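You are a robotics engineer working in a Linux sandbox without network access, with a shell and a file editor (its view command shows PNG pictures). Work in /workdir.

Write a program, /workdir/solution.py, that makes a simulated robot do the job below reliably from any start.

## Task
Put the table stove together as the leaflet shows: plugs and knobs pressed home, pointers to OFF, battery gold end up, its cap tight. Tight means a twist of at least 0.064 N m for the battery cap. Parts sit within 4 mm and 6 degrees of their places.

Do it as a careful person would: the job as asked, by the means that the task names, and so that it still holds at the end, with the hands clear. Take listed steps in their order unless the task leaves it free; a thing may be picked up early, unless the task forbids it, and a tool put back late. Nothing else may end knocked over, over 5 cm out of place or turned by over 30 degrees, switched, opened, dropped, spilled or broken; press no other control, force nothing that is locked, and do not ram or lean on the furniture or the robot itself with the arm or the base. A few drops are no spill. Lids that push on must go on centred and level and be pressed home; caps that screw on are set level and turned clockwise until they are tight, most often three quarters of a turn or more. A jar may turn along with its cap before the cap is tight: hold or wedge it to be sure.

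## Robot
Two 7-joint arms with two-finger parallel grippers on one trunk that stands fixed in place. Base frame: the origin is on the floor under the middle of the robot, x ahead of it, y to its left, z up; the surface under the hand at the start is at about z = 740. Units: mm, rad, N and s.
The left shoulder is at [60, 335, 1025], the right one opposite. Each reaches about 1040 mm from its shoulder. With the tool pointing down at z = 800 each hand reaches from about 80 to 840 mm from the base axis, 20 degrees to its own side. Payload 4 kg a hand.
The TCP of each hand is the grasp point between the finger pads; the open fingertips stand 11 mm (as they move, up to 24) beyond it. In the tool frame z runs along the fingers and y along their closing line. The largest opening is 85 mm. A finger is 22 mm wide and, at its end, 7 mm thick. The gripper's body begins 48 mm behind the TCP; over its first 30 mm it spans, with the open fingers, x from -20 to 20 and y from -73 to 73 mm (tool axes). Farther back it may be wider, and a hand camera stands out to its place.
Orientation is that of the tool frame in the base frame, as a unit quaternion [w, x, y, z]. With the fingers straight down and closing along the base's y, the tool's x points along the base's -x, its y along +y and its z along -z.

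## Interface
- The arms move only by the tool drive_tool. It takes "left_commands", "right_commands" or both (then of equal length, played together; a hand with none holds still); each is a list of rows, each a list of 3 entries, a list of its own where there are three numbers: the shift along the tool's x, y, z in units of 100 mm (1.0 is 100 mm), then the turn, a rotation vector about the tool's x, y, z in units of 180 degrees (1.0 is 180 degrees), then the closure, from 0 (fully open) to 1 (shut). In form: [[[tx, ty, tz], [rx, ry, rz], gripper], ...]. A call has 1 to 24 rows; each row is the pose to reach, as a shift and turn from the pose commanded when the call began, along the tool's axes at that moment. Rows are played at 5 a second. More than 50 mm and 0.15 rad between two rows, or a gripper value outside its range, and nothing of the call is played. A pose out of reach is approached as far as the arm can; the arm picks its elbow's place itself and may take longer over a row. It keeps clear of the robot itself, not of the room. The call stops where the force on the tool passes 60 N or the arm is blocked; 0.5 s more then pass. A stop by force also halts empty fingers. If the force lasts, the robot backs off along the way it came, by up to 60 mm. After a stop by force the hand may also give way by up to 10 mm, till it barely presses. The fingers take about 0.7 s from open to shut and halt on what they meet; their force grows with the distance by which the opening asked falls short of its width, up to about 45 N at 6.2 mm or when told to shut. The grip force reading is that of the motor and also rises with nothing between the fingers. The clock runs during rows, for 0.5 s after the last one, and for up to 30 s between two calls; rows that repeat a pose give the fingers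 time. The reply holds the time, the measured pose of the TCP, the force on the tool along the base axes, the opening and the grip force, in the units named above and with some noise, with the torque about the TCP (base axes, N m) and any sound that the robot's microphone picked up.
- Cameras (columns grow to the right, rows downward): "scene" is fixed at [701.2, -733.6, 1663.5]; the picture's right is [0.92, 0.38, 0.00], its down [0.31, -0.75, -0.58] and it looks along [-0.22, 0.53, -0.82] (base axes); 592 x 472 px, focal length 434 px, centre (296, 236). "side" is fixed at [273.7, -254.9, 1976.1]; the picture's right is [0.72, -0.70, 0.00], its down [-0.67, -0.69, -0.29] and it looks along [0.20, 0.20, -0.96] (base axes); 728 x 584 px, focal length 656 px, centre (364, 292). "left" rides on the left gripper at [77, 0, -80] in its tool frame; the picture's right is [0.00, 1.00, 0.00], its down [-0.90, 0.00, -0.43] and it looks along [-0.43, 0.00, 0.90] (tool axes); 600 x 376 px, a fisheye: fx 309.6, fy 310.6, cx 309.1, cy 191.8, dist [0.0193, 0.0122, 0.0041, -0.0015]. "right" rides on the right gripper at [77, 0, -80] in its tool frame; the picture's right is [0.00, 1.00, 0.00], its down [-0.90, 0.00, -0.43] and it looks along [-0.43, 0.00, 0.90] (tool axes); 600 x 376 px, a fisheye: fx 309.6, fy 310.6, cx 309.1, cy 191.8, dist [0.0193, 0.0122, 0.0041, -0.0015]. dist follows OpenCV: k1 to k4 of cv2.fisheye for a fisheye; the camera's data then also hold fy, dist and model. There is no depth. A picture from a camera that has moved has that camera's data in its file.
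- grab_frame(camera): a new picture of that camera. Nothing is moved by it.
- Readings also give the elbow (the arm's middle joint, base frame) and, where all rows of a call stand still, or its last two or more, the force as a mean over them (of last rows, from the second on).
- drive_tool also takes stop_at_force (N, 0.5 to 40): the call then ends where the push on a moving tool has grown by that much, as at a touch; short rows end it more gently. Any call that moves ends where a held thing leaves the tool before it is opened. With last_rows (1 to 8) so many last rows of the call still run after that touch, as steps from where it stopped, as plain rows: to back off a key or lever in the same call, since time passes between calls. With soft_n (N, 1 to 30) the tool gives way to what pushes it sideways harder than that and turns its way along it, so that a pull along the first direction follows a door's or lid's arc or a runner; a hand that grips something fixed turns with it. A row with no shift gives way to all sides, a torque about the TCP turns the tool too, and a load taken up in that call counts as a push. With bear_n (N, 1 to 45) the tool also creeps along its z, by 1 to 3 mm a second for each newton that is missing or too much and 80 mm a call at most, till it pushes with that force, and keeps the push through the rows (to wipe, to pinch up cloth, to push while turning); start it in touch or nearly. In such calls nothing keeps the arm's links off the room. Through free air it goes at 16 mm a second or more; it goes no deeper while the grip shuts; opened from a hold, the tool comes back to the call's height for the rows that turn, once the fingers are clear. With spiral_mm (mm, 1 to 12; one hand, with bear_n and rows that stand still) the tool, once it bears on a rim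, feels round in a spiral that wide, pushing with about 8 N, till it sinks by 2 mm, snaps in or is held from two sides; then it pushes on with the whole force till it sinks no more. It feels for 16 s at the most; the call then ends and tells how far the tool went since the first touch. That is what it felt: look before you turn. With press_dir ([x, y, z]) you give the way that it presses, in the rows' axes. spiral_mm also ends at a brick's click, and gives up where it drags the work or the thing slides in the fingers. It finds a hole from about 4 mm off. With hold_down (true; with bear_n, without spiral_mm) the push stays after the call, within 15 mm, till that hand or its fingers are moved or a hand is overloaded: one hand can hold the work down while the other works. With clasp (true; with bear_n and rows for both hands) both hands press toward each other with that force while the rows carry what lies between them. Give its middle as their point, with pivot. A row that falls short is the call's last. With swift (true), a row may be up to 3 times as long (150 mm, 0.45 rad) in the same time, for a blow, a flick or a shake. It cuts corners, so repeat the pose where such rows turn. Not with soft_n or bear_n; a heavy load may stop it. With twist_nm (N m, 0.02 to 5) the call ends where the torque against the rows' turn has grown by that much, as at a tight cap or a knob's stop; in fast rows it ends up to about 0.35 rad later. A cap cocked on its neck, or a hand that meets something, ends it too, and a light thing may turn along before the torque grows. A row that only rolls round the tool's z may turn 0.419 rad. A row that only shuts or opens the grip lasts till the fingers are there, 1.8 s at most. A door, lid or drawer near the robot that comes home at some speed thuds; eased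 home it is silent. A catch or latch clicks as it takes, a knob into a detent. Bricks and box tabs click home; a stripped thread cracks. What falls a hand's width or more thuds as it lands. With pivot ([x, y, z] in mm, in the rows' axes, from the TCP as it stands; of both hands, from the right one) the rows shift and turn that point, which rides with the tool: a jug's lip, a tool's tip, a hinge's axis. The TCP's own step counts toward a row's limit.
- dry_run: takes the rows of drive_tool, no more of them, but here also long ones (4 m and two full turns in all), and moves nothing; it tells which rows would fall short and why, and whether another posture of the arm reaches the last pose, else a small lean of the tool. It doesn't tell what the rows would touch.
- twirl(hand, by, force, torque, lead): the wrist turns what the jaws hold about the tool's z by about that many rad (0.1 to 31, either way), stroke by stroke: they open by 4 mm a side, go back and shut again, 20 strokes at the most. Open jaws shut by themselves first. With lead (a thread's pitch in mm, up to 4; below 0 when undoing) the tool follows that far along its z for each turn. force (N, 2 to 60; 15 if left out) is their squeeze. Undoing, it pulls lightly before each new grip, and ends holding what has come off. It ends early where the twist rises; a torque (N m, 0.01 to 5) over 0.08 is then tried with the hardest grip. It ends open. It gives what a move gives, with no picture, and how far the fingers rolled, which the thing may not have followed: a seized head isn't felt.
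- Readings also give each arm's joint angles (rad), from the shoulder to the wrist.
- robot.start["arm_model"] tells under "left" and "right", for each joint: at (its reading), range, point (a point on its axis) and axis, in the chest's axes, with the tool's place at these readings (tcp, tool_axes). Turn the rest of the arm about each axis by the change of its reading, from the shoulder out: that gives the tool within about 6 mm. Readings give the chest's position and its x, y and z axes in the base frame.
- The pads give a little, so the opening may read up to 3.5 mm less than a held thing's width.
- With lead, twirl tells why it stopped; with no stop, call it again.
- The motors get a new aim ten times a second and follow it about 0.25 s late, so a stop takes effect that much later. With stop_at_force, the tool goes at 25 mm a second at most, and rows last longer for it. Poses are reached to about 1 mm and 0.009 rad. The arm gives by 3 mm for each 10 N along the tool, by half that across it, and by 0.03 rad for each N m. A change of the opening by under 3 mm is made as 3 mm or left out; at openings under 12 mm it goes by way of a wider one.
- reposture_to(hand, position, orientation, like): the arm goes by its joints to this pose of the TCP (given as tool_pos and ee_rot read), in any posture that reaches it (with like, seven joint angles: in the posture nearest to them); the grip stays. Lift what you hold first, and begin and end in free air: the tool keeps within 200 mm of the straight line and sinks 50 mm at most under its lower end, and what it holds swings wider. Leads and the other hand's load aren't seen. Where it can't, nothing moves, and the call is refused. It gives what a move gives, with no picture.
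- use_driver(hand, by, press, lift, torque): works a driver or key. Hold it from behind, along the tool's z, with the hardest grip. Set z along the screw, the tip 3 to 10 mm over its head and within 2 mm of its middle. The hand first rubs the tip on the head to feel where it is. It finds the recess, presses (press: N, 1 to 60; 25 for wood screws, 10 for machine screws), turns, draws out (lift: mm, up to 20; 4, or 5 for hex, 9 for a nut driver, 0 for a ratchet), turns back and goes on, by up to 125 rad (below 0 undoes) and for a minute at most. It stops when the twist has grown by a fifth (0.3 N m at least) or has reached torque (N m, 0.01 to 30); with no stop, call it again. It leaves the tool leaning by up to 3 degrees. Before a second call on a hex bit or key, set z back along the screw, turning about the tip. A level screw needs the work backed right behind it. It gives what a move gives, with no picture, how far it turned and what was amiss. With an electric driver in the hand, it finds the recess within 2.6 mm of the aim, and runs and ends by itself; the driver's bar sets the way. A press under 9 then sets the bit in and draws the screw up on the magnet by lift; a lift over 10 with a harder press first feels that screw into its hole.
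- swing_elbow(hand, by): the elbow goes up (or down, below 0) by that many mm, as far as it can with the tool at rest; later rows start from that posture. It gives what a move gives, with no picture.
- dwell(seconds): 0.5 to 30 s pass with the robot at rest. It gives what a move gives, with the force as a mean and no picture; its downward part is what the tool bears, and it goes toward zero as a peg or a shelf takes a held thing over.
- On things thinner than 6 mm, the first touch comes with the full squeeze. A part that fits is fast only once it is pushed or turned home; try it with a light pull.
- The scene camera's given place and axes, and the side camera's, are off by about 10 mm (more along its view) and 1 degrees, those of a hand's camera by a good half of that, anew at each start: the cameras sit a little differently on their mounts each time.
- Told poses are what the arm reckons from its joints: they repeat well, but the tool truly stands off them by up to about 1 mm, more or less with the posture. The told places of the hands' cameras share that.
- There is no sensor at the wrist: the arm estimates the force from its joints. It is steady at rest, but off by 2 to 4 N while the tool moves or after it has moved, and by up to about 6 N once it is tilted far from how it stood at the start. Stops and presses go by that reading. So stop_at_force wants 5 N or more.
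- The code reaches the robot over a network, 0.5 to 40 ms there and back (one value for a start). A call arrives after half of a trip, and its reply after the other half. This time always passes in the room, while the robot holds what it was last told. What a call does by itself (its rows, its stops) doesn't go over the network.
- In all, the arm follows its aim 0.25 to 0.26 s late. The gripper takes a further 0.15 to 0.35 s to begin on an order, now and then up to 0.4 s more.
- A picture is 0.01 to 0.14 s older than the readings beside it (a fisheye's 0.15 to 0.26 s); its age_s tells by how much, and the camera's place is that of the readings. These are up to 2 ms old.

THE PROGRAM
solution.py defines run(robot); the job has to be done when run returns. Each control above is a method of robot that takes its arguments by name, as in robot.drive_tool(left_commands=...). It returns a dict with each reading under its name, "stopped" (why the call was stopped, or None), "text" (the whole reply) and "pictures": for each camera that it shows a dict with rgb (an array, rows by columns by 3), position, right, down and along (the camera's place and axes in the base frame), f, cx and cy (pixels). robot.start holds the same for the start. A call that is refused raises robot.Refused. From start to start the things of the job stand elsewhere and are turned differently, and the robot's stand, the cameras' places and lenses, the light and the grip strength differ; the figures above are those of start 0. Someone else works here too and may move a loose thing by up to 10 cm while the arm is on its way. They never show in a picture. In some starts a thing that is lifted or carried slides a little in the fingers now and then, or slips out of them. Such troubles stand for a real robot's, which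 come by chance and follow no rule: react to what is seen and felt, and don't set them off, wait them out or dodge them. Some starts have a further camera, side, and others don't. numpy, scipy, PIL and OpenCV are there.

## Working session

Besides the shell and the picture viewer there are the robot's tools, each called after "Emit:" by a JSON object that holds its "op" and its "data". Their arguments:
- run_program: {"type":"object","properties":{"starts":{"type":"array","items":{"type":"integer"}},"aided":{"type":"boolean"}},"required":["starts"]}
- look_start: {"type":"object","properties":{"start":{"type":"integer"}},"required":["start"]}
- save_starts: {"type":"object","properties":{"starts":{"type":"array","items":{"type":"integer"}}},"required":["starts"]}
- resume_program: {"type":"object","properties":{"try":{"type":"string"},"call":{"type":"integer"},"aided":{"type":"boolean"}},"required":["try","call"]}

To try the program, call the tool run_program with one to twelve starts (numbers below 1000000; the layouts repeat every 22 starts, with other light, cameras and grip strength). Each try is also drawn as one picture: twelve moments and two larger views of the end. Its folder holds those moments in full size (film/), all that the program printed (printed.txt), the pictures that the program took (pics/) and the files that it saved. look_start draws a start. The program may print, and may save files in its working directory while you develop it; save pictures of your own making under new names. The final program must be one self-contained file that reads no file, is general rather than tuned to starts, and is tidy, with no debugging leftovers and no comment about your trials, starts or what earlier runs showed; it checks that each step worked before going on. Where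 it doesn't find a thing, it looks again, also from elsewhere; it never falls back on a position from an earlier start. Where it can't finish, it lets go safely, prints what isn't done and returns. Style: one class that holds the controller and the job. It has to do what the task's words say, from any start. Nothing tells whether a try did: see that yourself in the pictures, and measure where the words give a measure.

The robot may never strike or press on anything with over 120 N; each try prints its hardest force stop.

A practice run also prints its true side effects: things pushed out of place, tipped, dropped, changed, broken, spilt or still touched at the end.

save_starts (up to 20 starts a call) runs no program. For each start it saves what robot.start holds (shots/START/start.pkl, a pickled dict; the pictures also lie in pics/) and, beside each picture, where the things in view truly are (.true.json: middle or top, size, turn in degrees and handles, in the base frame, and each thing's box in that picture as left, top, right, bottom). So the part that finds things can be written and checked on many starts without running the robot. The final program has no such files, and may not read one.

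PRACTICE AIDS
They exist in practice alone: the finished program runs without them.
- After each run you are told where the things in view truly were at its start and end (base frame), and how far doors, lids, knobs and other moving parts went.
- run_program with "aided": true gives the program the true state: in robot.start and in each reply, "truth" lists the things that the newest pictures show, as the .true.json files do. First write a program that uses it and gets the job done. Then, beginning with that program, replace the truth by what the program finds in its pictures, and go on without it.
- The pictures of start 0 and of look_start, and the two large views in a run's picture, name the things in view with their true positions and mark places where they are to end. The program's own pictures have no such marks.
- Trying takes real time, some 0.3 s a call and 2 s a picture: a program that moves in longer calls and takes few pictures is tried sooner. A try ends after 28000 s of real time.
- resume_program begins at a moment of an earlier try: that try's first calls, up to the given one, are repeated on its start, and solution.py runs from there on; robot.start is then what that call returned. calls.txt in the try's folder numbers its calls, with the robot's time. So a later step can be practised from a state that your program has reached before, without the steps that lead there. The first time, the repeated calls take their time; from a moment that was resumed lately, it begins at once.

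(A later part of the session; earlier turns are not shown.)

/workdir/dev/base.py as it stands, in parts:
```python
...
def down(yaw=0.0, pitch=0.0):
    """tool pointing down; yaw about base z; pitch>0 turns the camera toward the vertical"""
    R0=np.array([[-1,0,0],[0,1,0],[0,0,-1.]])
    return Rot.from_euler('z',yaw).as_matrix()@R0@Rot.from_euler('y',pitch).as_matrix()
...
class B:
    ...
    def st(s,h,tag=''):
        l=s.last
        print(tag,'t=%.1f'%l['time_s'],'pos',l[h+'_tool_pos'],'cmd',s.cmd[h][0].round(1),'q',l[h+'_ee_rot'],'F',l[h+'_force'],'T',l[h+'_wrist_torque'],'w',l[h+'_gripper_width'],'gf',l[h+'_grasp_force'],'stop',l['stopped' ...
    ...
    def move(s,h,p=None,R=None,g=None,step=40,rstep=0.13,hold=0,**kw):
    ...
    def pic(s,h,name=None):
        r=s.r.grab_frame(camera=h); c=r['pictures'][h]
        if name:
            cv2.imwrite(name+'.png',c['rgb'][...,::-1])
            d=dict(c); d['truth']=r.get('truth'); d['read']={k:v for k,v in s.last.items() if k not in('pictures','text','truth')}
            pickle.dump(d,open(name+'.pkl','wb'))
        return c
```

Emit:
{"op": "run_program", "data": {"starts": [0], "aided": true}}

```text
start 0: the program ran to its end; ended at 17 s after 15 calls; force stops 0; side effects: none; picture: runs/003_start0/film.png
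truly, at the start (base frame, mm): table stove middle [496.0, 60.0, 789.0], turned -90.0 degrees; burner throat middle [694.0, 85.0, 754.0], turned 167.0 degrees; drip tray middle [355.0, 509.0, 746.0], turned -14.0 degrees; big burner head middle [733.0, 400.0, 751.0], turned -159.0 degrees; big burner cap middle [715.0, 248.0, 746.0], turned -19.0 degrees; round pan rest middle [553.0, 423.0, 772.0], turned -87.0 degrees; chrome knob ring middle [251.0, 77.0, 743.0], turned -102.0 degrees; burner throat middle [683.0, -137.0, 754.0], turned -136.0 degrees; drip tray middle [360.0, -325.0, 746.0], turned 96.0 degrees; small burner head middle [694.0, -49.0, 751.0], turned -35.0 degrees; small burner cap middle [742.0, -255.0, 746.0], turned -8.0 degrees; round pan rest middle [602.0, -426.0, 772.0], turned 149.0 degrees; chrome knob ring middle [286.0, -91.0, 743.0], turned 96.0 degrees; simmer cap middle [685.0, 144.0, 749.0], turned -131.0 degrees; ignition battery middle [323.0, 205.0, 765.0], turned -131.0 degrees; spark plug middle [317.0, 86.0, 770.0], turned -89.0 degrees
truly, at the end (base frame, mm): table stove middle [496.0, 60.0, 789.0], turned -90.0 degrees; burner throat middle [694.0, 85.0, 754.0], turned 167.0 degrees; drip tray middle [355.0, 509.0, 746.0], turned -14.0 degrees; big burner head middle [733.0, 400.0, 751.0], turned -159.0 degrees; big burner cap middle [715.0, 248.0, 746.0], turned -19.0 degrees; round pan rest middle [553.0, 423.0, 772.0], turned -87.0 degrees; chrome knob ring middle [251.0, 77.0, 743.0], turned -102.0 degrees; burner throat middle [683.0, -137.0, 754.0], turned -136.0 degrees; drip tray middle [360.0, -325.0, 746.0], turned 96.0 degrees; small burner head middle [694.0, -49.0, 751.0], turned -35.0 degrees; small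 burner cap middle [742.0, -255.0, 746.0], turned -8.0 degrees; round pan rest middle [602.0, -426.0, 772.0], turned 149.0 degrees; chrome knob ring middle [286.0, -91.0, 743.0], turned 96.0 degrees; simmer cap middle [685.0, 144.0, 749.0], turned -131.0 degrees; ignition battery middle [323.0, 205.0, 765.0], turned -131.0 degrees; spark plug middle [317.0, 86.0, 770.0], turned -89.0 degrees
.0, 1441.1]
right joints allow a turn about the tool's z of: [6.109, 0.0]
chest position: [-0.1, -0.1, 1024.8]
chest axes: [[1.0, 0.0, 0.0], [0.0, 1.0, 0.0], [0.0, 0.0, 1.0]]
dict_keys(['stopped', 'text', 'time_s', 'left_tool_pos', 'left_ee_rot', 'left_force', 'left_wrist_torque', 'left_gripper_width', 'left_grasp_force', 'left_joint angles', 'left_elbow', 'right_tool_pos', 'right_ee_rot', 'right_force', 'right_wrist_torque', 'right_gripper_width', 'right_grasp_force', 'right_joint angles', 'right_elbow', "right joints allow a turn about the tool's z of", 'chest position', 'chest axes', 'truth', 'pictures']) dict_keys([])
 t=4.5 pos [725.4, 39.2, 1024.8] cmd [ 725.7   40.  1025.2] q [0.272, 0.0, 0.962, -0.001] F [-1.4, 0.1, -0.9] T [-0.11, -0.28, 0.1] w 85.1 gf 0.0 stop None
 t=6.5 pos [852.2, 169.4, 1034.9] cmd [ 853.   170.  1035.4] q [0.272, 0.0, 0.962, -0.001] F [-0.8, -1.6, -0.5] T [0.25, -0.09, 0.29] w 85.1 gf 0.1 stop None
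 t=8.1 pos [792.4, 169.6, 915.3] cmd [793.  170.  915.4] q [0.272, 0.0, 0.962, -0.001] F [-0.6, -0.5, 0.3] T [0.12, 0.03, 0.14] w 85.1 gf 0.1 stop None
 t=10.2 pos [847.3, 48.2, 1026.1] cmd [ 853.    40.  1035.4] q [0.272, 0.002, 0.962, 0.0] F [-0.1, 0.5, -1.7] T [-0.11, -0.16, 0.16] w 85.1 gf 0.0 stop None
 t=12.4 pos [787.9, 47.9, 906.6] cmd [793.   40.  915.4] q [0.272, 0.001, 0.962, 0.0] F [-1.1, 0.5, 0.2] T [0.03, -0.13, 0.14] w 85.1 gf 0.0 stop None
 t=14.6 pos [824.1, -33.7, 981.8] cmd [ 853.   -90.  1035.4] q [0.274, 0.002, 0.962, -0.003] F [0.7, -0.8, -1.0] T [0.07, 0.0, 0.27] w 85.1 gf 0.1 stop None
 t=16.6 pos [765.0, -33.3, 861.3] cmd [793.  -90.  915.4] q [0.273, 0.002, 0.962, -0.003] F [0.0, -0.3, -1.4] T [-0.15, -0.13, 0.07] w 85.1 gf 0.1 stop None
time_s: 16.6
left_tool_pos: [765.0, -33.3, 861.3]
left_ee_rot: [0.273, 0.002, 0.962, -0.003]
left_force: [0.0, -0.3, -1.4]
left_wrist_torque: [-0.15, -0.13, 0.07]
left_gripper_width: 85.1
left_grasp_force: 0.1
left_joint angles: [0.531, 1.035, -0.145, 0.922, 0.595, 0.787, 2.229]
left_elbow: [373.9, 152.2, 1240.1]
right_tool_pos: [399.9, -350.1, 1079.7]
right_ee_rot: [0.0, 0.0, 1.0, 0.0]
right_force: [0.2, -1.4, -0.5]
right_wrist_torque: [0.24, 0.02, 0.04]
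right_gripper_width: 85.1
right_grasp_force: 0.0
right_joint angles: [-0.909, 0.161, -0.979, 1.651, 0.134, 1.401, 3.054]
right_elbow: [92.0, -384.0, 1440.8]
left joints allow a turn about the tool's z of: [1.047, -6.109]
chest position: [-0.1, -0.1, 1024.8]
chest axes: [[1.0, 0.0, 0.0], [0.0, 1.0, 0.0], [0.0, 0.0, 1.0]]
```

```bash
cd /workdir; ls runs/003_start0 runs/003_start0/*/; cat runs/003_start0/calls.txt; python3 -c "
import cv2,numpy as np
d='runs/003_start0/'
cv2.imwrite('tmp/a.png',cv2.resize(cv2.imread(d+'leaf_all.png')[::-1,::-1],None,fx=2.5,fy=2.5,interpolation=cv2.INTER_CUBIC))
"
```

```text
runs/003_start0:
calls.txt
film
film.png
leaf_00.pkl
leaf_00.png
leaf_01.pkl
leaf_01.png
leaf_10.pkl
leaf_10.png
leaf_11.pkl
leaf_11.png
leaf_20.pkl
leaf_20.png
leaf_21.pkl
leaf_21.png
leaf_all.pkl
leaf_all.png
pics
printed.txt
solution.py

runs/003_start0/film/:
00_0s.png
01_0s.png
02_6s.png
03_6s.png
04_6s.png
05_6s.png
06_12s.png
07_12s.png
08_12s.png
09_12s.png
10_17s.png
11_17s.png

runs/003_start0/pics/:
000_left.json
000_left.png
000_right.json
000_right.png
000_scene.json
000_scene.png
000_side.json
000_side.png
003_left.json
003_left.png
006_left.json
006_left.png
008_left.json
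008_left.png
010_left.json
010_left.png
013_left.json
013_left.png
015_left.json
015_left.png
017_left.json
017_left.png
1 1.8 s drive_tool
2 4.5 s drive_tool
3 4.6 s grab_frame
4 6.5 s drive_tool
5 6.5 s grab_frame
6 8.1 s drive_tool
7 8.1 s grab_frame
8 10.2 s drive_tool
9 10.2 s grab_frame
10 12.4 s drive_tool
11 12.4 s grab_frame
12 14.6 s drive_tool
13 14.7 s grab_frame
14 16.6 s drive_tool
15 16.7 s grab_frame
```

View /workdir/tmp/a.png

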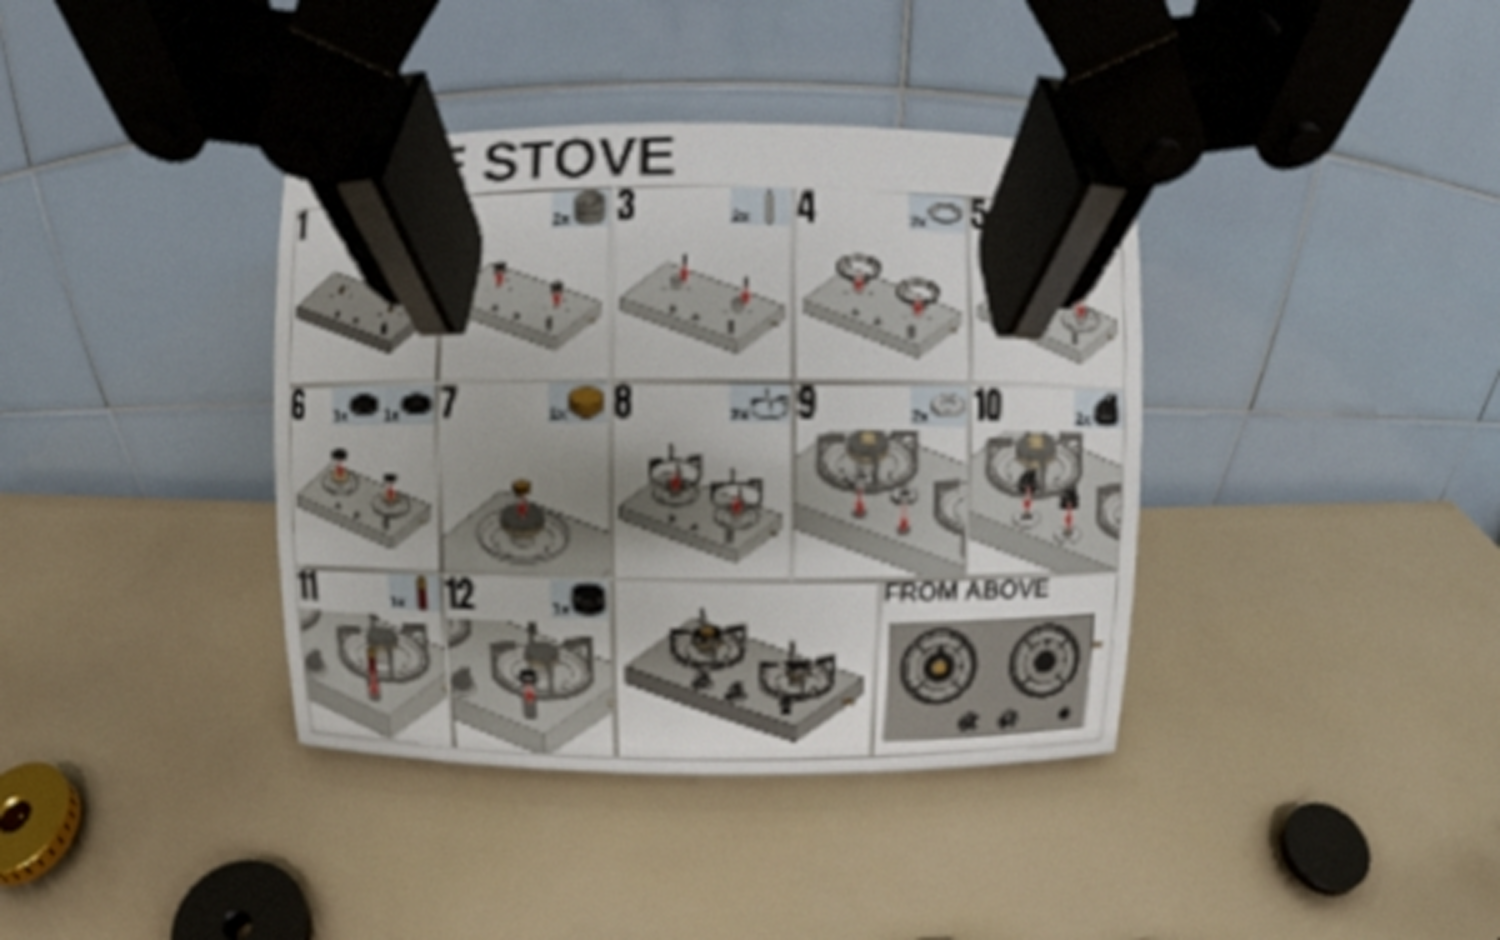

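```bash
cd /workdir; python3 -c "
import cv2,numpy as np
d='runs/003_start0/'
f=lambda n:cv2.resize(cv2.imread(d+n+'.png')[::-1,::-1],None,fx=1.6,fy=1.6,interpolation=cv2.INTER_CUBIC)
cv2.imwrite('tmp/a.png',np.vstack([np.hstack([f('leaf_00'),f('leaf_20')]),np.hstack([f('leaf_01'),f('leaf_21')])]))
"
```

```text
(no output)
```

View /workdir/tmp/a.png

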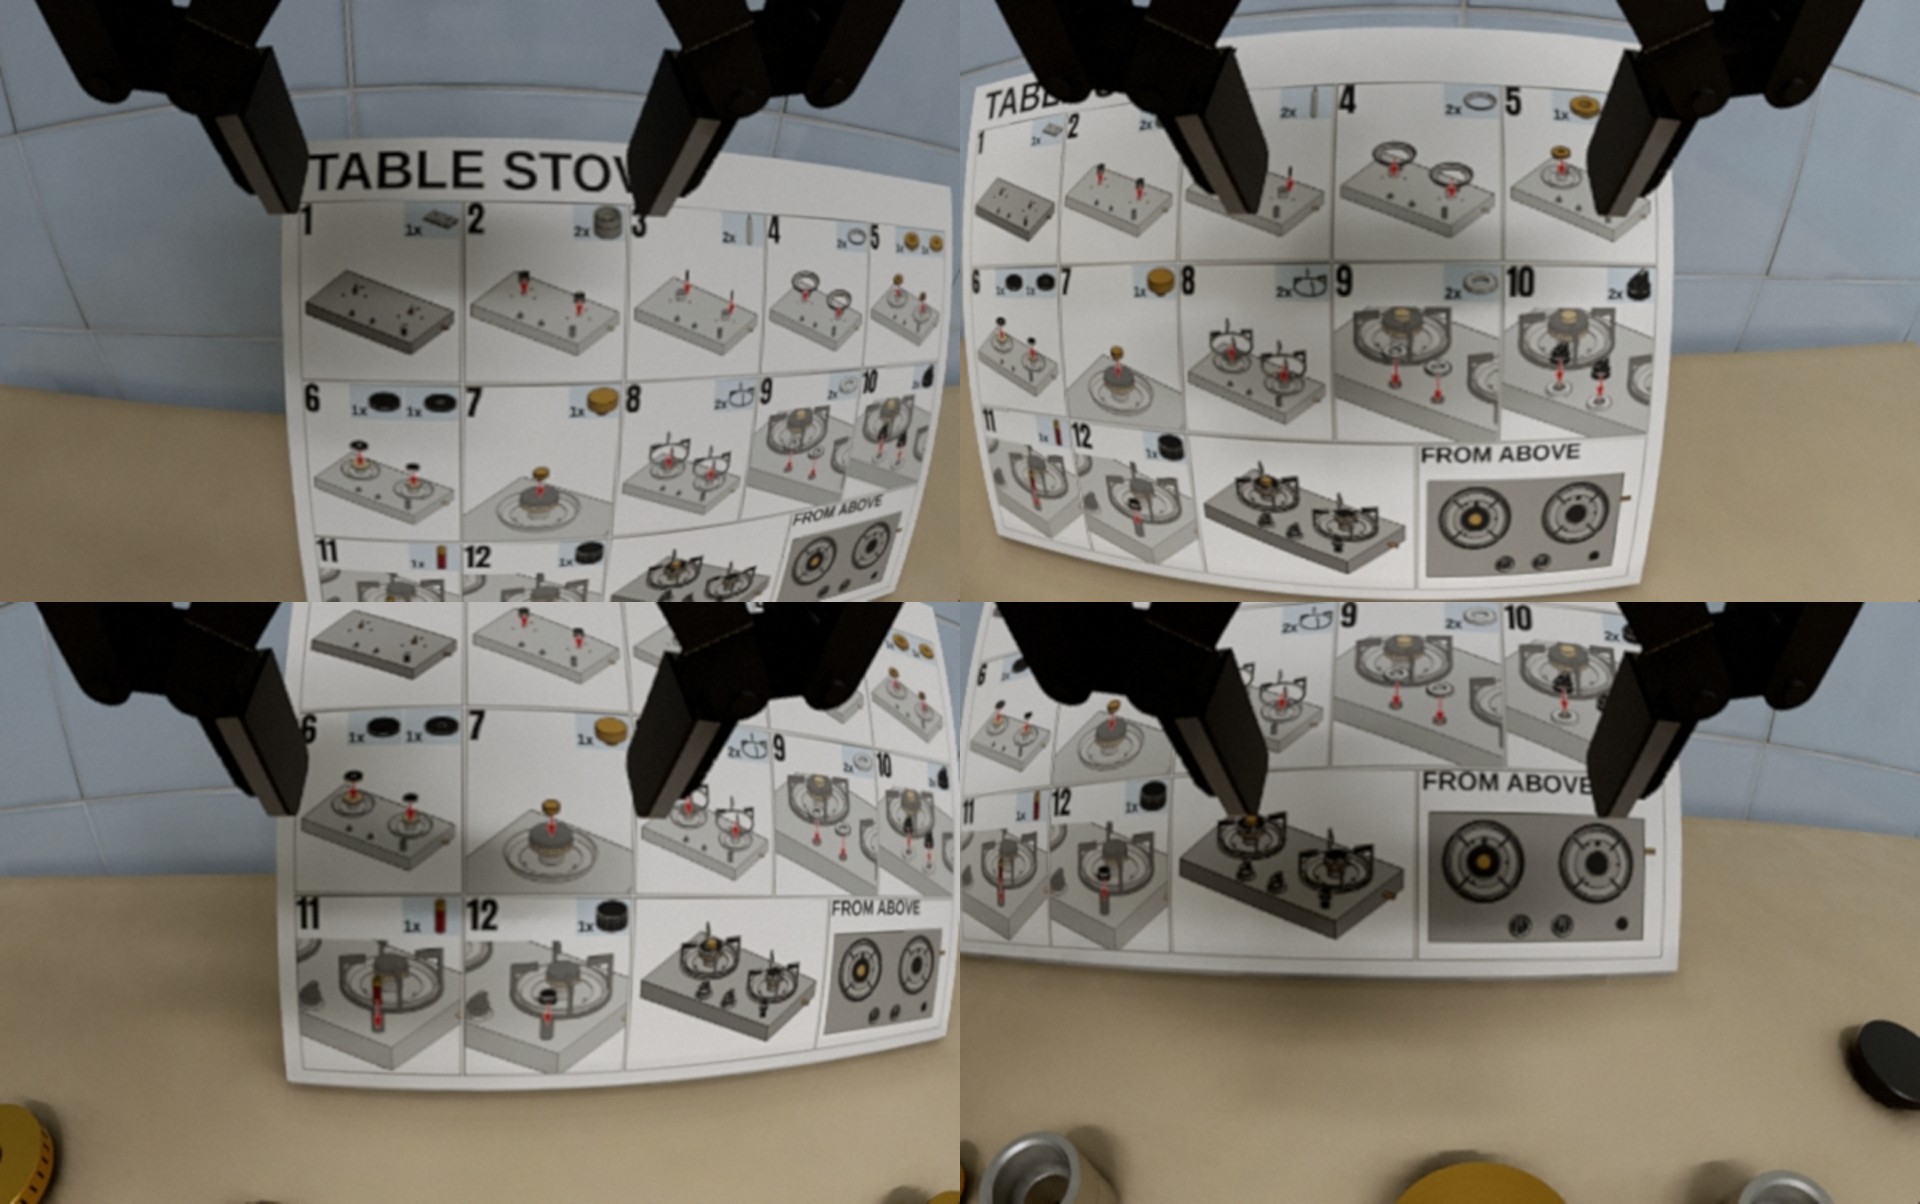

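```bash
cd /workdir; python3 -c "
import cv2,numpy as np,json,pickle
for s in range(40):
    d=pickle.load(open(f'shots/{s}/start.pkl','rb'))
    o=[]
    for h in ('left','right'):
        c=d['pictures'][h]; g=c['rgb'].mean(2).astype(np.float32)
        a=cv2.GaussianBlur(g,(0,0),0.7);b=cv2.GaussianBlur(g,(0,0),2)
        G=lambda x:np.hypot(*np.gradient(x))
        m=G(b)>np.percentile(G(b),99)
        o.append((round(float(G(a)[m].mean()/G(b)[m].mean()),2),round(float(np.median(abs(g-a))),2),int(g.mean()),c['f'],c['cx'],c['cy']))
    print(s,o,d['left_tool_pos'],d['right_tool_pos'],d['left_joint angles'][6],d['right_joint angles'][6])
ims=[cv2.imread(f'shots/{s}/pics/000_left.png') for s in [1,2,3,6,7,8,10,12,14]]
cv2.imwrite('tmp/a.png',np.vstack([np.hstack(ims[i:i+3]) for i in (0,3,6)]))
"
```

```text
0 [(1.66, 0.43, 113, 309.6, 309.1, 191.8), (1.76, 0.37, 93, 309.6, 309.1, 191.8)] [417.0, 194.3, 1080.8] [428.3, -167.1, 1064.9] 2.695 2.505
1 [(1.6, 0.72, 108, 309.6, 309.1, 191.8), (1.8, 0.4, 150, 309.6, 309.1, 191.8)] [518.4, 163.5, 1010.7] [401.0, -224.3, 1105.3] 2.553 2.496
2 [(1.68, 0.34, 135, 309.6, 309.1, 191.8), (1.74, 0.87, 136, 309.6, 309.1, 191.8)] [504.0, 354.9, 1013.4] [374.2, -39.3, 1072.0] -2.733 2.367
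3 [(1.81, 0.41, 97, 309.6, 309.1, 191.8), (1.66, 0.34, 105, 309.6, 309.1, 191.8)] [407.1, 213.6, 1091.5] [446.6, -109.0, 1054.1] 2.765 2.442
4 [(1.6, 0.84, 94, 309.6, 309.1, 191.8), (1.78, 0.69, 108, 309.6, 309.1, 191.8)] [390.1, 243.1, 1106.7] [428.2, -168.1, 1113.7] 2.138 2.531
5 [(1.73, 0.35, 100, 309.6, 309.1, 191.8), (1.72, 0.36, 100, 309.6, 309.1, 191.8)] [479.6, 255.4, 1040.9] [430.6, -161.1, 1110.6] 2.822 2.548
6 [(1.71, 0.33, 117, 309.6, 309.1, 191.8), (1.82, 0.38, 122, 309.6, 309.1, 191.8)] [423.4, 178.4, 1082.5] [435.3, -146.7, 1103.7] 2.602 2.541
7 [(1.91, 0.4, 106, 309.6, 309.1, 191.8), (1.69, 0.5, 131, 309.6, 309.1, 191.8)] [433.2, 155.7, 1099.6] [462.1, -286.4, 1080.8] 2.606 2.447
8 [(1.62, 0.61, 112, 309.6, 309.1, 191.8), (1.74, 0.35, 120, 309.6, 309.1, 191.8)] [451.0, 303.3, 1044.0] [522.2, -149.9, 1036.4] 2.377 2.505
9 [(1.75, 0.37, 111, 309.6, 309.1, 191.8), (1.78, 0.43, 107, 309.6, 309.1, 191.8)] [397.8, 230.5, 1117.0] [448.8, -101.8, 1067.0] 2.796 2.485
10 [(1.56, 0.84, 98, 309.6, 309.1, 191.8), (1.79, 1.0, 100, 309.6, 309.1, 191.8)] [516.7, 167.5, 1039.4] [451.5, -302.0, 1042.3] 2.503 2.393
11 [(1.7, 0.41, 113, 309.6, 309.1, 191.8), (1.64, 0.72, 133, 309.6, 309.1, 191.8)] [435.6, 149.5, 1115.8] [454.7, -298.5, 1026.8] 2.602 2.358
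12 [(1.69, 0.55, 109, 309.6, 309.1, 191.8), (1.59, 0.31, 108, 309.6, 309.1, 191.8)] [414.7, 198.9, 1105.1] [501.9, -206.6, 1009.4] 2.463 2.454
13 [(1.61, 0.61, 87, 309.6, 309.1, 191.8), (1.6, 0.3, 114, 309.6, 309.1, 191.8)] [480.6, 253.6, 1072.9] [506.5, -196.0, 1049.7] 2.847 2.482
14 [(1.72, 0.43, 101, 309.6, 309.1, 191.8), (1.7, 0.45, 114, 309.6, 309.1, 191.8)] [411.2, 205.1, 1081.1] [428.0, -168.4, 1086.4] 2.29 2.515
15 [(1.78, 0.37, 89, 309.6, 309.1, 191.8), (1.7, 0.56, 104, 309.6, 309.1, 191.8)] [481.4, 251.9, 1078.9] [506.1, -198.5, 1022.9] 2.632 2.531
16 [(1.77, 0.49, 98, 309.6, 309.1, 191.8), (1.74, 0.87, 100, 309.6, 309.1, 191.8)] [398.4, 229.9, 1103.2] [438.4, -136.9, 1064.5] 2.784 2.475
17 [(1.7, 0.89, 117, 309.6, 309.1, 191.8), (1.91, 0.75, 121, 309.6, 309.1, 191.8)] [499.4, 379.5, 1070.6] [452.6, -80.9, 1046.8] -2.67 2.464
18 [(1.62, 0.36, 111, 309.6, 309.1, 191.8), (1.65, 0.31, 124, 309.6, 309.1, 191.8)] [457.6, 293.5, 1095.3] [437.4, -143.2, 1110.2] 2.803 2.534
19 [(1.64, 0.48, 101, 309.6, 309.1, 191.8), (1.68, 0.51, 88, 309.6, 309.1, 191.8)] [414.7, 198.6, 1083.3] [432.0, -157.0, 1099.1] 2.583 2.522
20 [(1.6, 0.56, 110, 309.6, 309.1, 191.8), (1.74, 0.47, 91, 309.6, 309.1, 191.8)] [409.6, 208.8, 1098.0] [444.0, -120.0, 1108.7] 2.7 2.496
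21 [(1.8, 0.65, 92, 309.6, 309.1, 191.8), (1.87, 0.32, 104, 309.6, 309.1, 191.8)] [407.8, 211.9, 1105.7] [514.6, -174.7, 1009.1] 2.449 2.498
22 [(1.67, 0.55, 95, 309.6, 309.1, 191.8), (1.55, 0.77, 85, 309.6, 309.1, 191.8)] [476.6, 261.1, 1084.0] [522.0, -151.3, 1014.7] 2.717 2.541
23 [(1.51, 0.74, 99, 309.6, 309.1, 191.8), (1.64, 0.32, 117, 309.6, 309.1, 191.8)] [433.8, 153.2, 1062.1] [417.2, -193.7, 1116.2] 2.34 2.583
24 [(1.63, 0.6, 103, 309.6, 309.1, 191.8), (1.86, 0.66, 112, 309.6, 309.1, 191.8)] [453.3, 299.2, 1058.8] [444.0, -119.0, 1075.5] 2.588 2.475
25 [(1.69, 0.35, 78, 309.6, 309.1, 191.8), (1.7, 0.53, 95, 309.6, 309.1, 191.8)] [409.2, 209.5, 1095.1] [445.9, -113.1, 1079.0] 2.7 2.491
26 [(1.63, 0.72, 121, 309.6, 309.1, 191.8), (1.76, 0.72, 125, 309.6, 309.1, 191.8)] [481.9, 251.5, 1082.3] [443.3, -121.3, 1047.3] 2.623 2.443
27 [(1.82, 0.54, 101, 309.6, 309.1, 191.8), (1.71, 0.86, 119, 309.6, 309.1, 191.8)] [425.6, 174.4, 1108.3] [439.0, -137.7, 1069.0] 2.642 2.45
28 [(1.62, 0.4, 102, 309.6, 309.1, 191.8), (1.62, 0.42, 108, 309.6, 309.1, 191.8)] [487.3, 240.4, 1015.8] [495.3, -223.0, 1008.1] 2.73 2.505
29 [(1.84, 0.47, 104, 309.6, 309.1, 191.8), (1.8, 0.32, 89, 309.6, 309.1, 191.8)] [509.7, 188.3, 1010.2] [419.4, -189.2, 1076.0] 2.564 2.548
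30 [(1.79, 0.45, 89, 309.6, 309.1, 191.8), (1.53, 0.62, 103, 309.6, 309.1, 191.8)] [481.9, 251.0, 1068.4] [454.2, -68.2, 1093.5] 2.854 2.459
31 [(1.6, 0.32, 99, 309.6, 309.1, 191.8), (1.75, 0.77, 116, 309.6, 309.1, 191.8)] [519.0, 352.0, 1016.5] [450.7, -90.4, 1093.5] 2.505 2.478
32 [(1.76, 0.59, 118, 309.6, 309.1, 191.8), (1.71, 0.35, 129, 309.6, 309.1, 191.8)] [432.3, 157.0, 1095.6] [494.6, -225.1, 1026.3] 2.583 2.429
33 [(1.61, 0.59, 89, 309.6, 309.1, 191.8), (1.69, 0.36, 118, 309.6, 309.1, 191.8)] [440.5, 131.1, 1053.1] [448.0, -307.5, 1094.9] 2.41 2.546
34 [(1.55, 0.31, 106, 309.6, 309.1, 191.8), (1.75, 0.88, 114, 309.6, 309.1, 191.8)] [489.9, 235.1, 1015.2] [448.2, -101.1, 1079.1] 2.758 2.464
35 [(1.7, 0.66, 104, 309.6, 309.1, 191.8), (1.75, 0.45, 123, 309.6, 309.1, 191.8)] [524.3, 344.4, 1017.8] [428.5, -164.5, 1099.3] 2.724 2.496
36 [(1.85, 0.41, 102, 309.6, 309.1, 191.8), (1.52, 0.39, 103, 309.6, 309.1, 191.8)] [497.8, 217.7, 1018.3] [521.6, -151.1, 1029.8] 2.508 2.525
37 [(1.67, 0.92, 103, 309.6, 309.1, 191.8), (1.83, 0.58, 101, 309.6, 309.1, 191.8)] [468.6, 275.3, 1044.9] [510.4, -187.0, 1049.9] 2.869 2.536
38 [(1.62, 0.49, 120, 309.6, 309.1, 191.8), (1.57, 0.41, 117, 309.6, 309.1, 191.8)] [459.4, 290.2, 1093.6] [514.2, -175.5, 1014.0] 2.621 2.517
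39 [(1.67, 0.76, 94, 309.6, 309.1, 191.8), (1.64, 0.98, 98, 309.6, 309.1, 191.8)] [527.1, 339.6, 1008.4] [447.9, -102.8, 1107.8] -2.775 2.496
```

View /workdir/tmp/a.png

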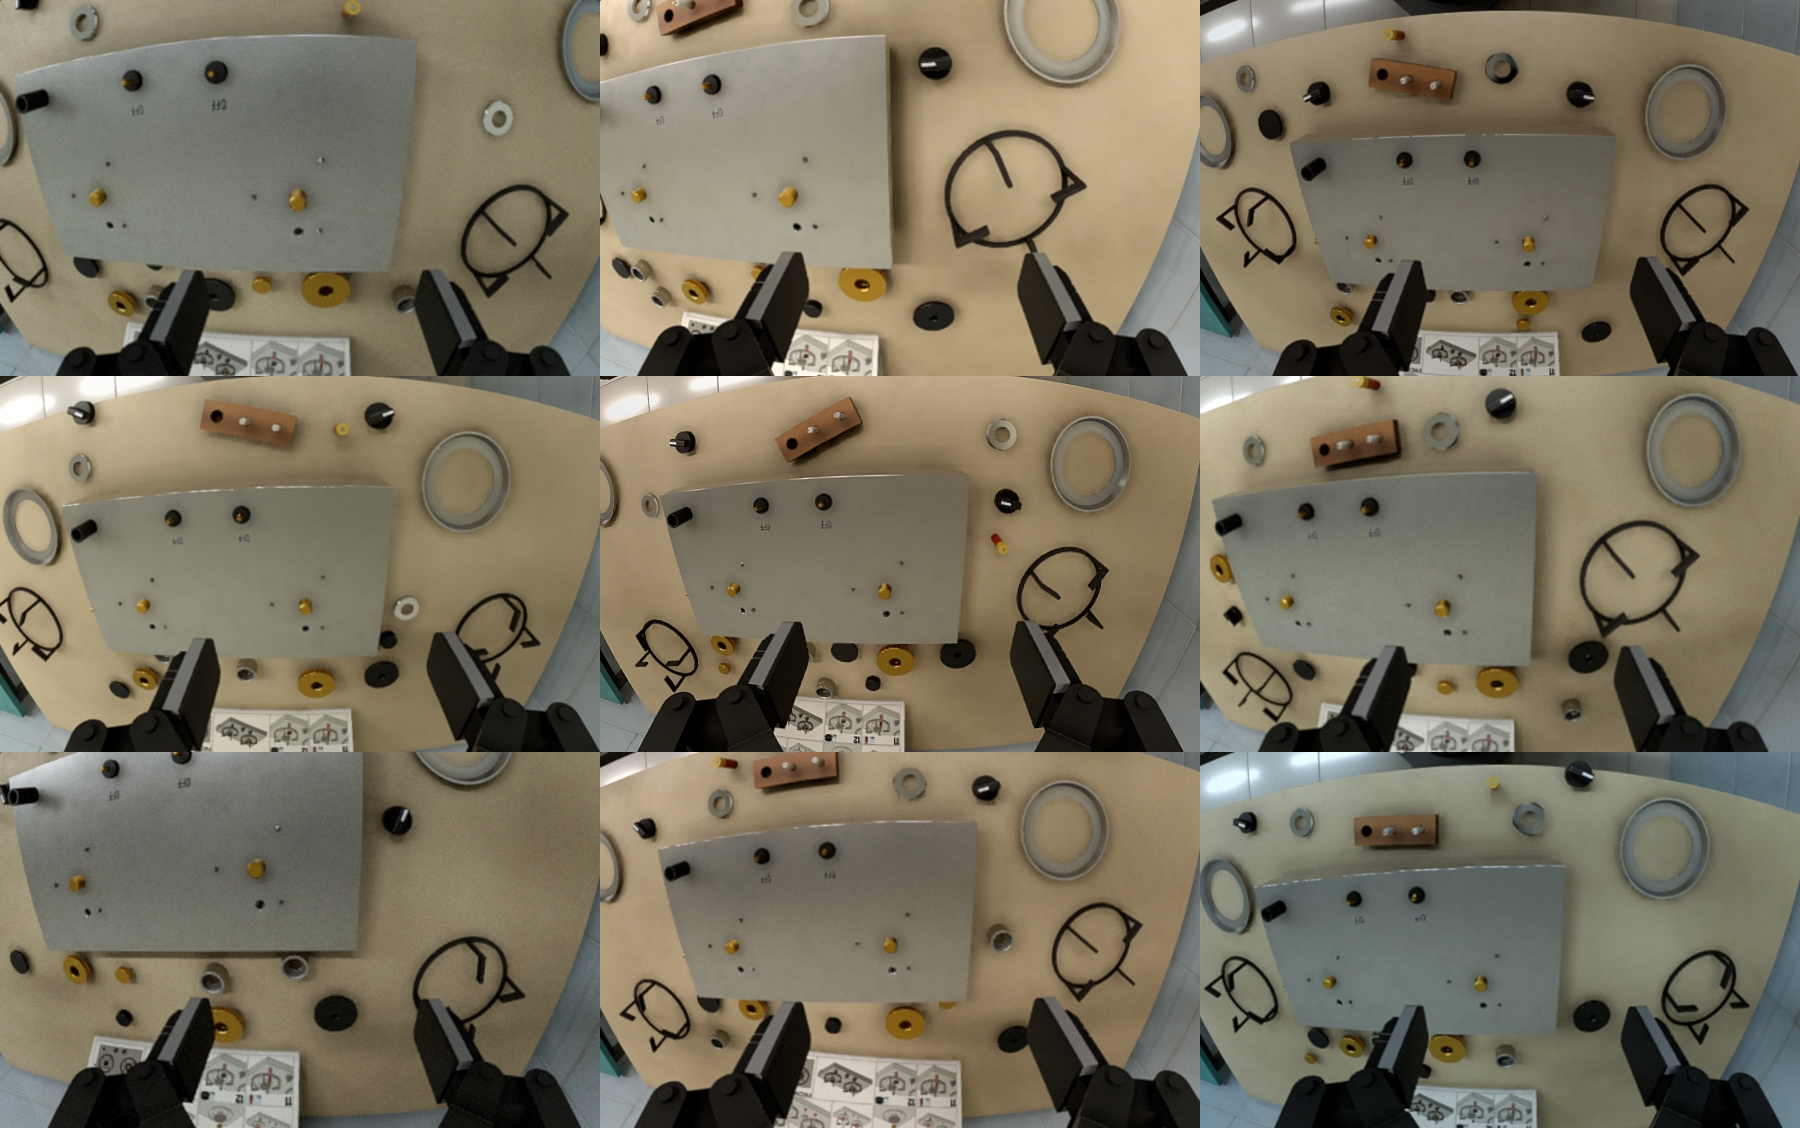

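```bash
cd /workdir; cat > dev/geo.py <<'E'
import numpy as np, cv2, pickle, json
def load(f):
    if f.endswith('.pkl'): return pickle.load(open(f,'rb'))
    c=json.load(open(f[:-4]+'.json')); c['rgb']=cv2.imread(f)[...,::-1].copy(); return c
def axes(c): return np.array([c['right'],c['down'],c['along']],float)
def proj(c,P):
    P=np.asarray(P,float); X=(P-np.array(c['position']))@axes(c).T
    if 'dist' not in c: return np.stack([c['cx']+c['f']*X[...,0]/X[...,2],c['cy']+c['f']*X[...,1]/X[...,2]],-1)
    r=np.hypot(X[...,0],X[...,1])+1e-9; t=np.arctan2(r,X[...,2]); k=c['dist']; t2=t*t
    d=t*(1+t2*(k[0]+t2*(k[1]+t2*(k[2]+t2*k[3]))))/r
    return np.stack([c['cx']+c['f']*X[...,0]*d,c['cy']+c['fy']*X[...,1]*d],-1)
def ray(c,uv):
    uv=np.asarray(uv,float)
    x=(uv[...,0]-c['cx'])/c['f']; y=(uv[...,1]-c['cy'])/c.get('fy',c['f'])
    if 'dist' not in c: v=np.stack([x,y,np.ones_like(x)],-1); v/=np.linalg.norm(v,axis=-1,keepdims=True); return v@axes(c)
    d=np.hypot(x,y)+1e-9; t=d.copy(); k=c['dist']
    for _ in range(8): t2=t*t; t=d/(1+t2*(k[0]+t2*(k[1]+t2*(k[2]+t2*k[3]))))
    return np.stack([x/d*np.sin(t),y/d*np.sin(t),np.cos(t)],-1)@axes(c)
def onz(c,uv,z):
    d=ray(c,uv); p=np.array(c['position']); return p+d*((z-p[2])/d[...,2])[...,None]
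def tri(obs):
    rs=[(np.array(c['position']),ray(c,uv)) for c,uv in obs]
    A=sum(np.eye(3)-np.outer(d,d) for p,d in rs); b=sum((np.eye(3)-np.outer(d,d))@p for p,d in rs)
    return np.linalg.solve(A,b)
def crop(c,P,half,out=400):
    u,v=proj(c,P); s=out/(2*half*c['f']/np.linalg.norm(np.array(P)-c['position']))
    M=np.array([[s,0,out/2-s*u],[0,s,out/2-s*v]])
    return cv2.warpAffine(c['rgb'][...,::-1].copy(),M,(out,out),flags=cv2.INTER_CUBIC)
def gamma(im,g=0.6): return (255*(im/255.)**g).astype(np.uint8)
def sheet(ims,n,f='/workdir/tmp/a.png',labels=None):
    ims=[np.ascontiguousarray(i) for i in ims]
    if labels:
        for i,l in zip(ims,labels): cv2.putText(i,str(l),(3,14),0,0.5,(0,255,255),1)
    while len(ims)%n: ims.append(ims[0]*0)
    cv2.imwrite(f,np.vstack([np.hstack(ims[i:i+n]) for i in range(0,len(ims),n)]))
E
cd dev; python3 -c "
from geo import *
c=load('../shots/7/pics/000_left.png')
for n,uv,z in [('knob',(407,125),755),('knob2',(82,66),755),('bcap',(273,307),750),('jet',(284,214),808),('jet2',(133,213),808),('stem',(223,125),805),('stem2',(161,129),805),('tube',(73,145),838),('plug',(240,38),790),('plug2',(213,54),790),('hole',(281,237),800)]: print(n,onz(c,uv,z).round())
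"
```

```text
knob [451. 297. 755.]
knob2 [ 343. -200.  755.]
bcap [813.  86. 750.]
jet [567. 122. 808.]
jet2 [ 570. -115.  808.]
stem [442.  47. 805.]
stem2 [443. -41. 805.]
tube [ 449. -172.  838.]
plug [334.  71. 790.]
plug2 [352.  35. 790.]
hole [610. 115. 800.]
```

```bash
cd /workdir; cat > dev/e2.py <<'E'
def run(robot):
    b=B(robot)
    b.move('right',[450,-300,1100])
    h='left'
    T=[('knob',451,297,755,810),('ring',357,286,744,790),('tray',388,436,746,830),('rest',612,424,770,880),('batt',515,288,765,830),
       ('bigcap',740,244,748,800),('bighead',747,128,755,800),('bcap',813,86,750,840),('smallcap',732,33,748,800),('throat',737,-45,755,800),
       ('jet',575,120,805,860),('hole',610,115,800,835),('stem',442,47,810,850),('tube',449,-172,825,870),('plug',343,53,775,830)]
    R=down(0.0)
    for n,x,y,z,zt in T:
        R=down(0.7 if y>230 and x<700 else 0.0)
        cp=b.cmd[h][0]
        b.move(h,[cp[0],cp[1],900])
        for k,off in enumerate([0,-70]):
            if x>700 and k==1: off=-35
            if x>800: off=30 if k==0 else 10
            p=np.array([x,y,zt])+R@[off,0,0]
            if k==0: b.move(h,[p[0],p[1],900],R)
            b.move(h,p,R,hold=1); b.st(h,n)
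            b.pic(h,f'{n}{k}')
E
cat dev/base.py dev/e2.py > solution.py
```

```text
(no output)
```

Emit:
{"op": "run_program", "data": {"starts": [7], "aided": true}}

```text
start 7: the program ran to its end; ended at 80 s after 91 calls; force stops 0; side effects: none; picture: runs/004_start7/film.png
truly, at the start (base frame, mm): table stove middle [540.0, -12.0, 789.0], turned -90.0 degrees; burner throat middle [834.0, -21.0, 754.0], turned 24.0 degrees; drip tray middle [388.0, 436.0, 746.0], turned -178.0 degrees; big burner head middle [747.0, 128.0, 751.0], turned -89.0 degrees; big burner cap middle [740.0, 244.0, 746.0], turned -9.0 degrees; round pan rest middle [612.0, 424.0, 772.0], turned 14.0 degrees; chrome knob ring middle [357.0, 286.0, 743.0], turned -98.0 degrees; burner throat middle [737.0, -45.0, 754.0], turned 153.0 degrees; drip tray middle [386.0, -485.0, 746.0], turned -117.0 degrees; small burner head middle [728.0, -227.0, 751.0], turned -93.0 degrees; small burner cap middle [732.0, 33.0, 746.0], turned 79.0 degrees; round pan rest middle [777.0, -419.0, 772.0], turned -124.0 degrees; chrome knob ring middle [436.0, -321.0, 743.0], turned -117.0 degrees; simmer cap middle [804.0, -255.0, 749.0], turned 179.0 degrees; ignition battery middle [515.0, 288.0, 765.0], turned -148.0 degrees; spark plug middle [333.0, 65.0, 770.0], turned -66.0 degrees
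truly, at the end (base frame, mm): table stove middle [540.0, -12.0, 789.0], turned -90.0 degrees; burner throat middle [834.0, -21.0, 754.0], turned 24.0 degrees; drip tray middle [388.0, 436.0, 746.0], turned -178.0 degrees; big burner head middle [774.0, 134.0, 751.0], turned -79.0 degrees; big burner cap middle [740.0, 244.0, 746.0], turned -9.0 degrees; round pan rest middle [612.0, 424.0, 772.0], turned 14.0 degrees; chrome knob ring middle [357.0, 286.0, 743.0], turned -98.0 degrees; burner throat middle [743.0, -39.0, 754.0], turned 152.0 degrees; drip tray middle [386.0, -485.0, 746.0], turned -117.0 degrees; small burner head middle [728.0, -227.0, 751.0], turned -93.0 degrees; small burner cap middle [774.0, 53.0, 746.0], turned 68.0 degrees; round pan rest middle [777.0, -419.0, 772.0], turned -124.0 degrees; chrome knob ring middle [436.0, -321.0, 743.0], turned -117.0 degrees; simmer cap middle [804.0, -255.0, 749.0], turned 179.0 degrees; ignition battery middle [515.0, 288.0, 765.0], turned -148.0 degrees; spark plug middle [333.0, 65.0, 770.0], turned -66.0 degrees
7, -0.1] w 85.2 gf 0.1 stop None
bcap t=42.9 pos [765.1, 119.7, 761.2] cmd [783.  86. 840.] q [0.01, 0.0, 1.0, -0.001] F [0.7, 0.4, 0.5] T [0.07, 0.11, -0.02] w 85.2 gf 0.2 stop None
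bcap t=44.0 pos [773.1, 118.8, 761.4] cmd [803.  86. 840.] q [0.017, 0.001, 1.0, -0.003] F [1.1, 0.2, -0.5] T [-0.04, 0.17, -0.01] w 85.2 gf 0.1 stop None
smallcap t=48.9 pos [711.6, 64.1, 752.3] cmd [732.  33. 800.] q [0.032, -0.005, 0.999, -0.01] F [-7.1, 5.4, 39.6] T [-0.11, 0.03, 0.17] w 86.0 gf 0.0 stop None
smallcap t=50.0 pos [743.8, 61.2, 742.8] cmd [767.  33. 800.] q [0.03, 0.0, 0.999, -0.011] F [-4.9, -0.1, 23.9] T [-0.27, 0.03, -0.1] w 86.9 gf 0.0 stop None
throat t=53.8 pos [708.3, -12.7, 750.7] cmd [737. -45. 800.] q [0.019, -0.003, 1.0, 0.001] F [-13.7, 6.8, 37.7] T [0.73, 0.74, 0.17] w 86.0 gf 1.7 stop None
throat t=55.0 pos [718.8, -13.5, 749.0] cmd [772. -45. 800.] q [0.017, -0.003, 1.0, -0.001] F [-19.1, 4.5, 36.2] T [0.49, 0.47, 0.3] w 88.1 gf 7.2 stop None
jet t=59.6 pos [575.4, 120.2, 859.7] cmd [575. 120. 860.] q [-0.002, -0.001, 1.0, 0.0] F [0.8, 0.5, 0.1] T [0.02, 0.2, 0.05] w 85.2 gf 0.0 stop None
jet t=60.8 pos [644.9, 120.3, 860.2] cmd [645. 120. 860.] q [-0.001, -0.001, 1.0, -0.001] F [-0.1, -0.9, 0.0] T [0.08, -0.04, -0.05] w 85.2 gf 0.1 stop None
hole t=63.5 pos [610.1, 115.1, 835.0] cmd [610. 115. 835.] q [0.0, -0.001, 1.0, 0.0] F [0.8, 0.3, -0.4] T [0.04, 0.08, -0.1] w 85.2 gf 0.0 stop None
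hole t=64.6 pos [679.5, 114.7, 834.8] cmd [680. 115. 835.] q [-0.001, -0.001, 1.0, -0.001] F [-0.5, -0.3, -0.7] T [-0.06, 0.0, 0.06] w 85.2 gf 0.1 stop None
stem t=68.7 pos [442.1, 47.1, 850.0] cmd [442.  47. 850.] q [-0.001, -0.001, 1.0, 0.0] F [1.1, -0.4, 0.2] T [0.14, 0.17, 0.06] w 85.2 gf 0.1 stop None
stem t=69.9 pos [511.5, 47.2, 849.7] cmd [512.  47. 850.] q [-0.001, -0.001, 1.0, 0.0] F [0.1, 1.2, -0.6] T [-0.14, 0.09, 0.16] w 85.2 gf 0.1 stop None
tube t=73.5 pos [448.8, -172.2, 870.6] cmd [ 449. -172.  870.] q [0.0, -0.001, 1.0, 0.0] F [0.4, 0.6, -0.9] T [-0.22, 0.19, -0.18] w 85.2 gf 0.0 stop None
tube t=74.8 pos [519.1, -171.0, 870.3] cmd [ 519. -172.  870.] q [-0.001, -0.001, 1.0, 0.0] F [-1.0, 0.2, -0.6] T [-0.2, -0.11, 0.07] w 85.2 gf 0.0 stop None
plug t=79.1 pos [342.9, 53.0, 830.1] cmd [343.  53. 830.] q [-0.001, -0.001, 1.0, 0.0] F [1.0, 0.3, -0.3] T [0.03, 0.17, 0.13] w 85.2 gf 0.1 stop None
plug t=80.3 pos [413.3, 53.4, 830.7] cmd [413.  53. 830.] q [-0.001, -0.001, 1.0, 0.0] F [1.0, 0.2, 0.3] T [-0.19, 0.24, 0.02] w 85.2 gf 0.2 stop None
```

```bash
cd /workdir/dev; python3 -c "
from geo import *
T=[('knob',451,297,755,35),('ring',357,286,744,35),('batt',515,288,765,40),('bigcap',740,244,748,45),('bighead',747,128,755,45),('jet',570,122,805,25),('hole',610,115,800,30),('stem',442,47,810,30),('tube',449,-172,822,30),('plug',343,53,775,50)]
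ims=[];L=[]
for n,x,y,z,h in T:
    for k in (0,1):
        c=load(f'../runs/004_start7/{n}{k}.pkl'); ims.append(gamma(crop(c,[x,y,z],h,300),0.65)); L.append(n)
sheet(ims,4,labels=L)
sheet([gamma(cv2.imread(f'../runs/004_start7/{n}.png'),.7) for n in ['tray0','tray1','rest0','rest1','bcap0','throat0']],2,'../tmp/b.png')
"
```

```text
(no output)
```

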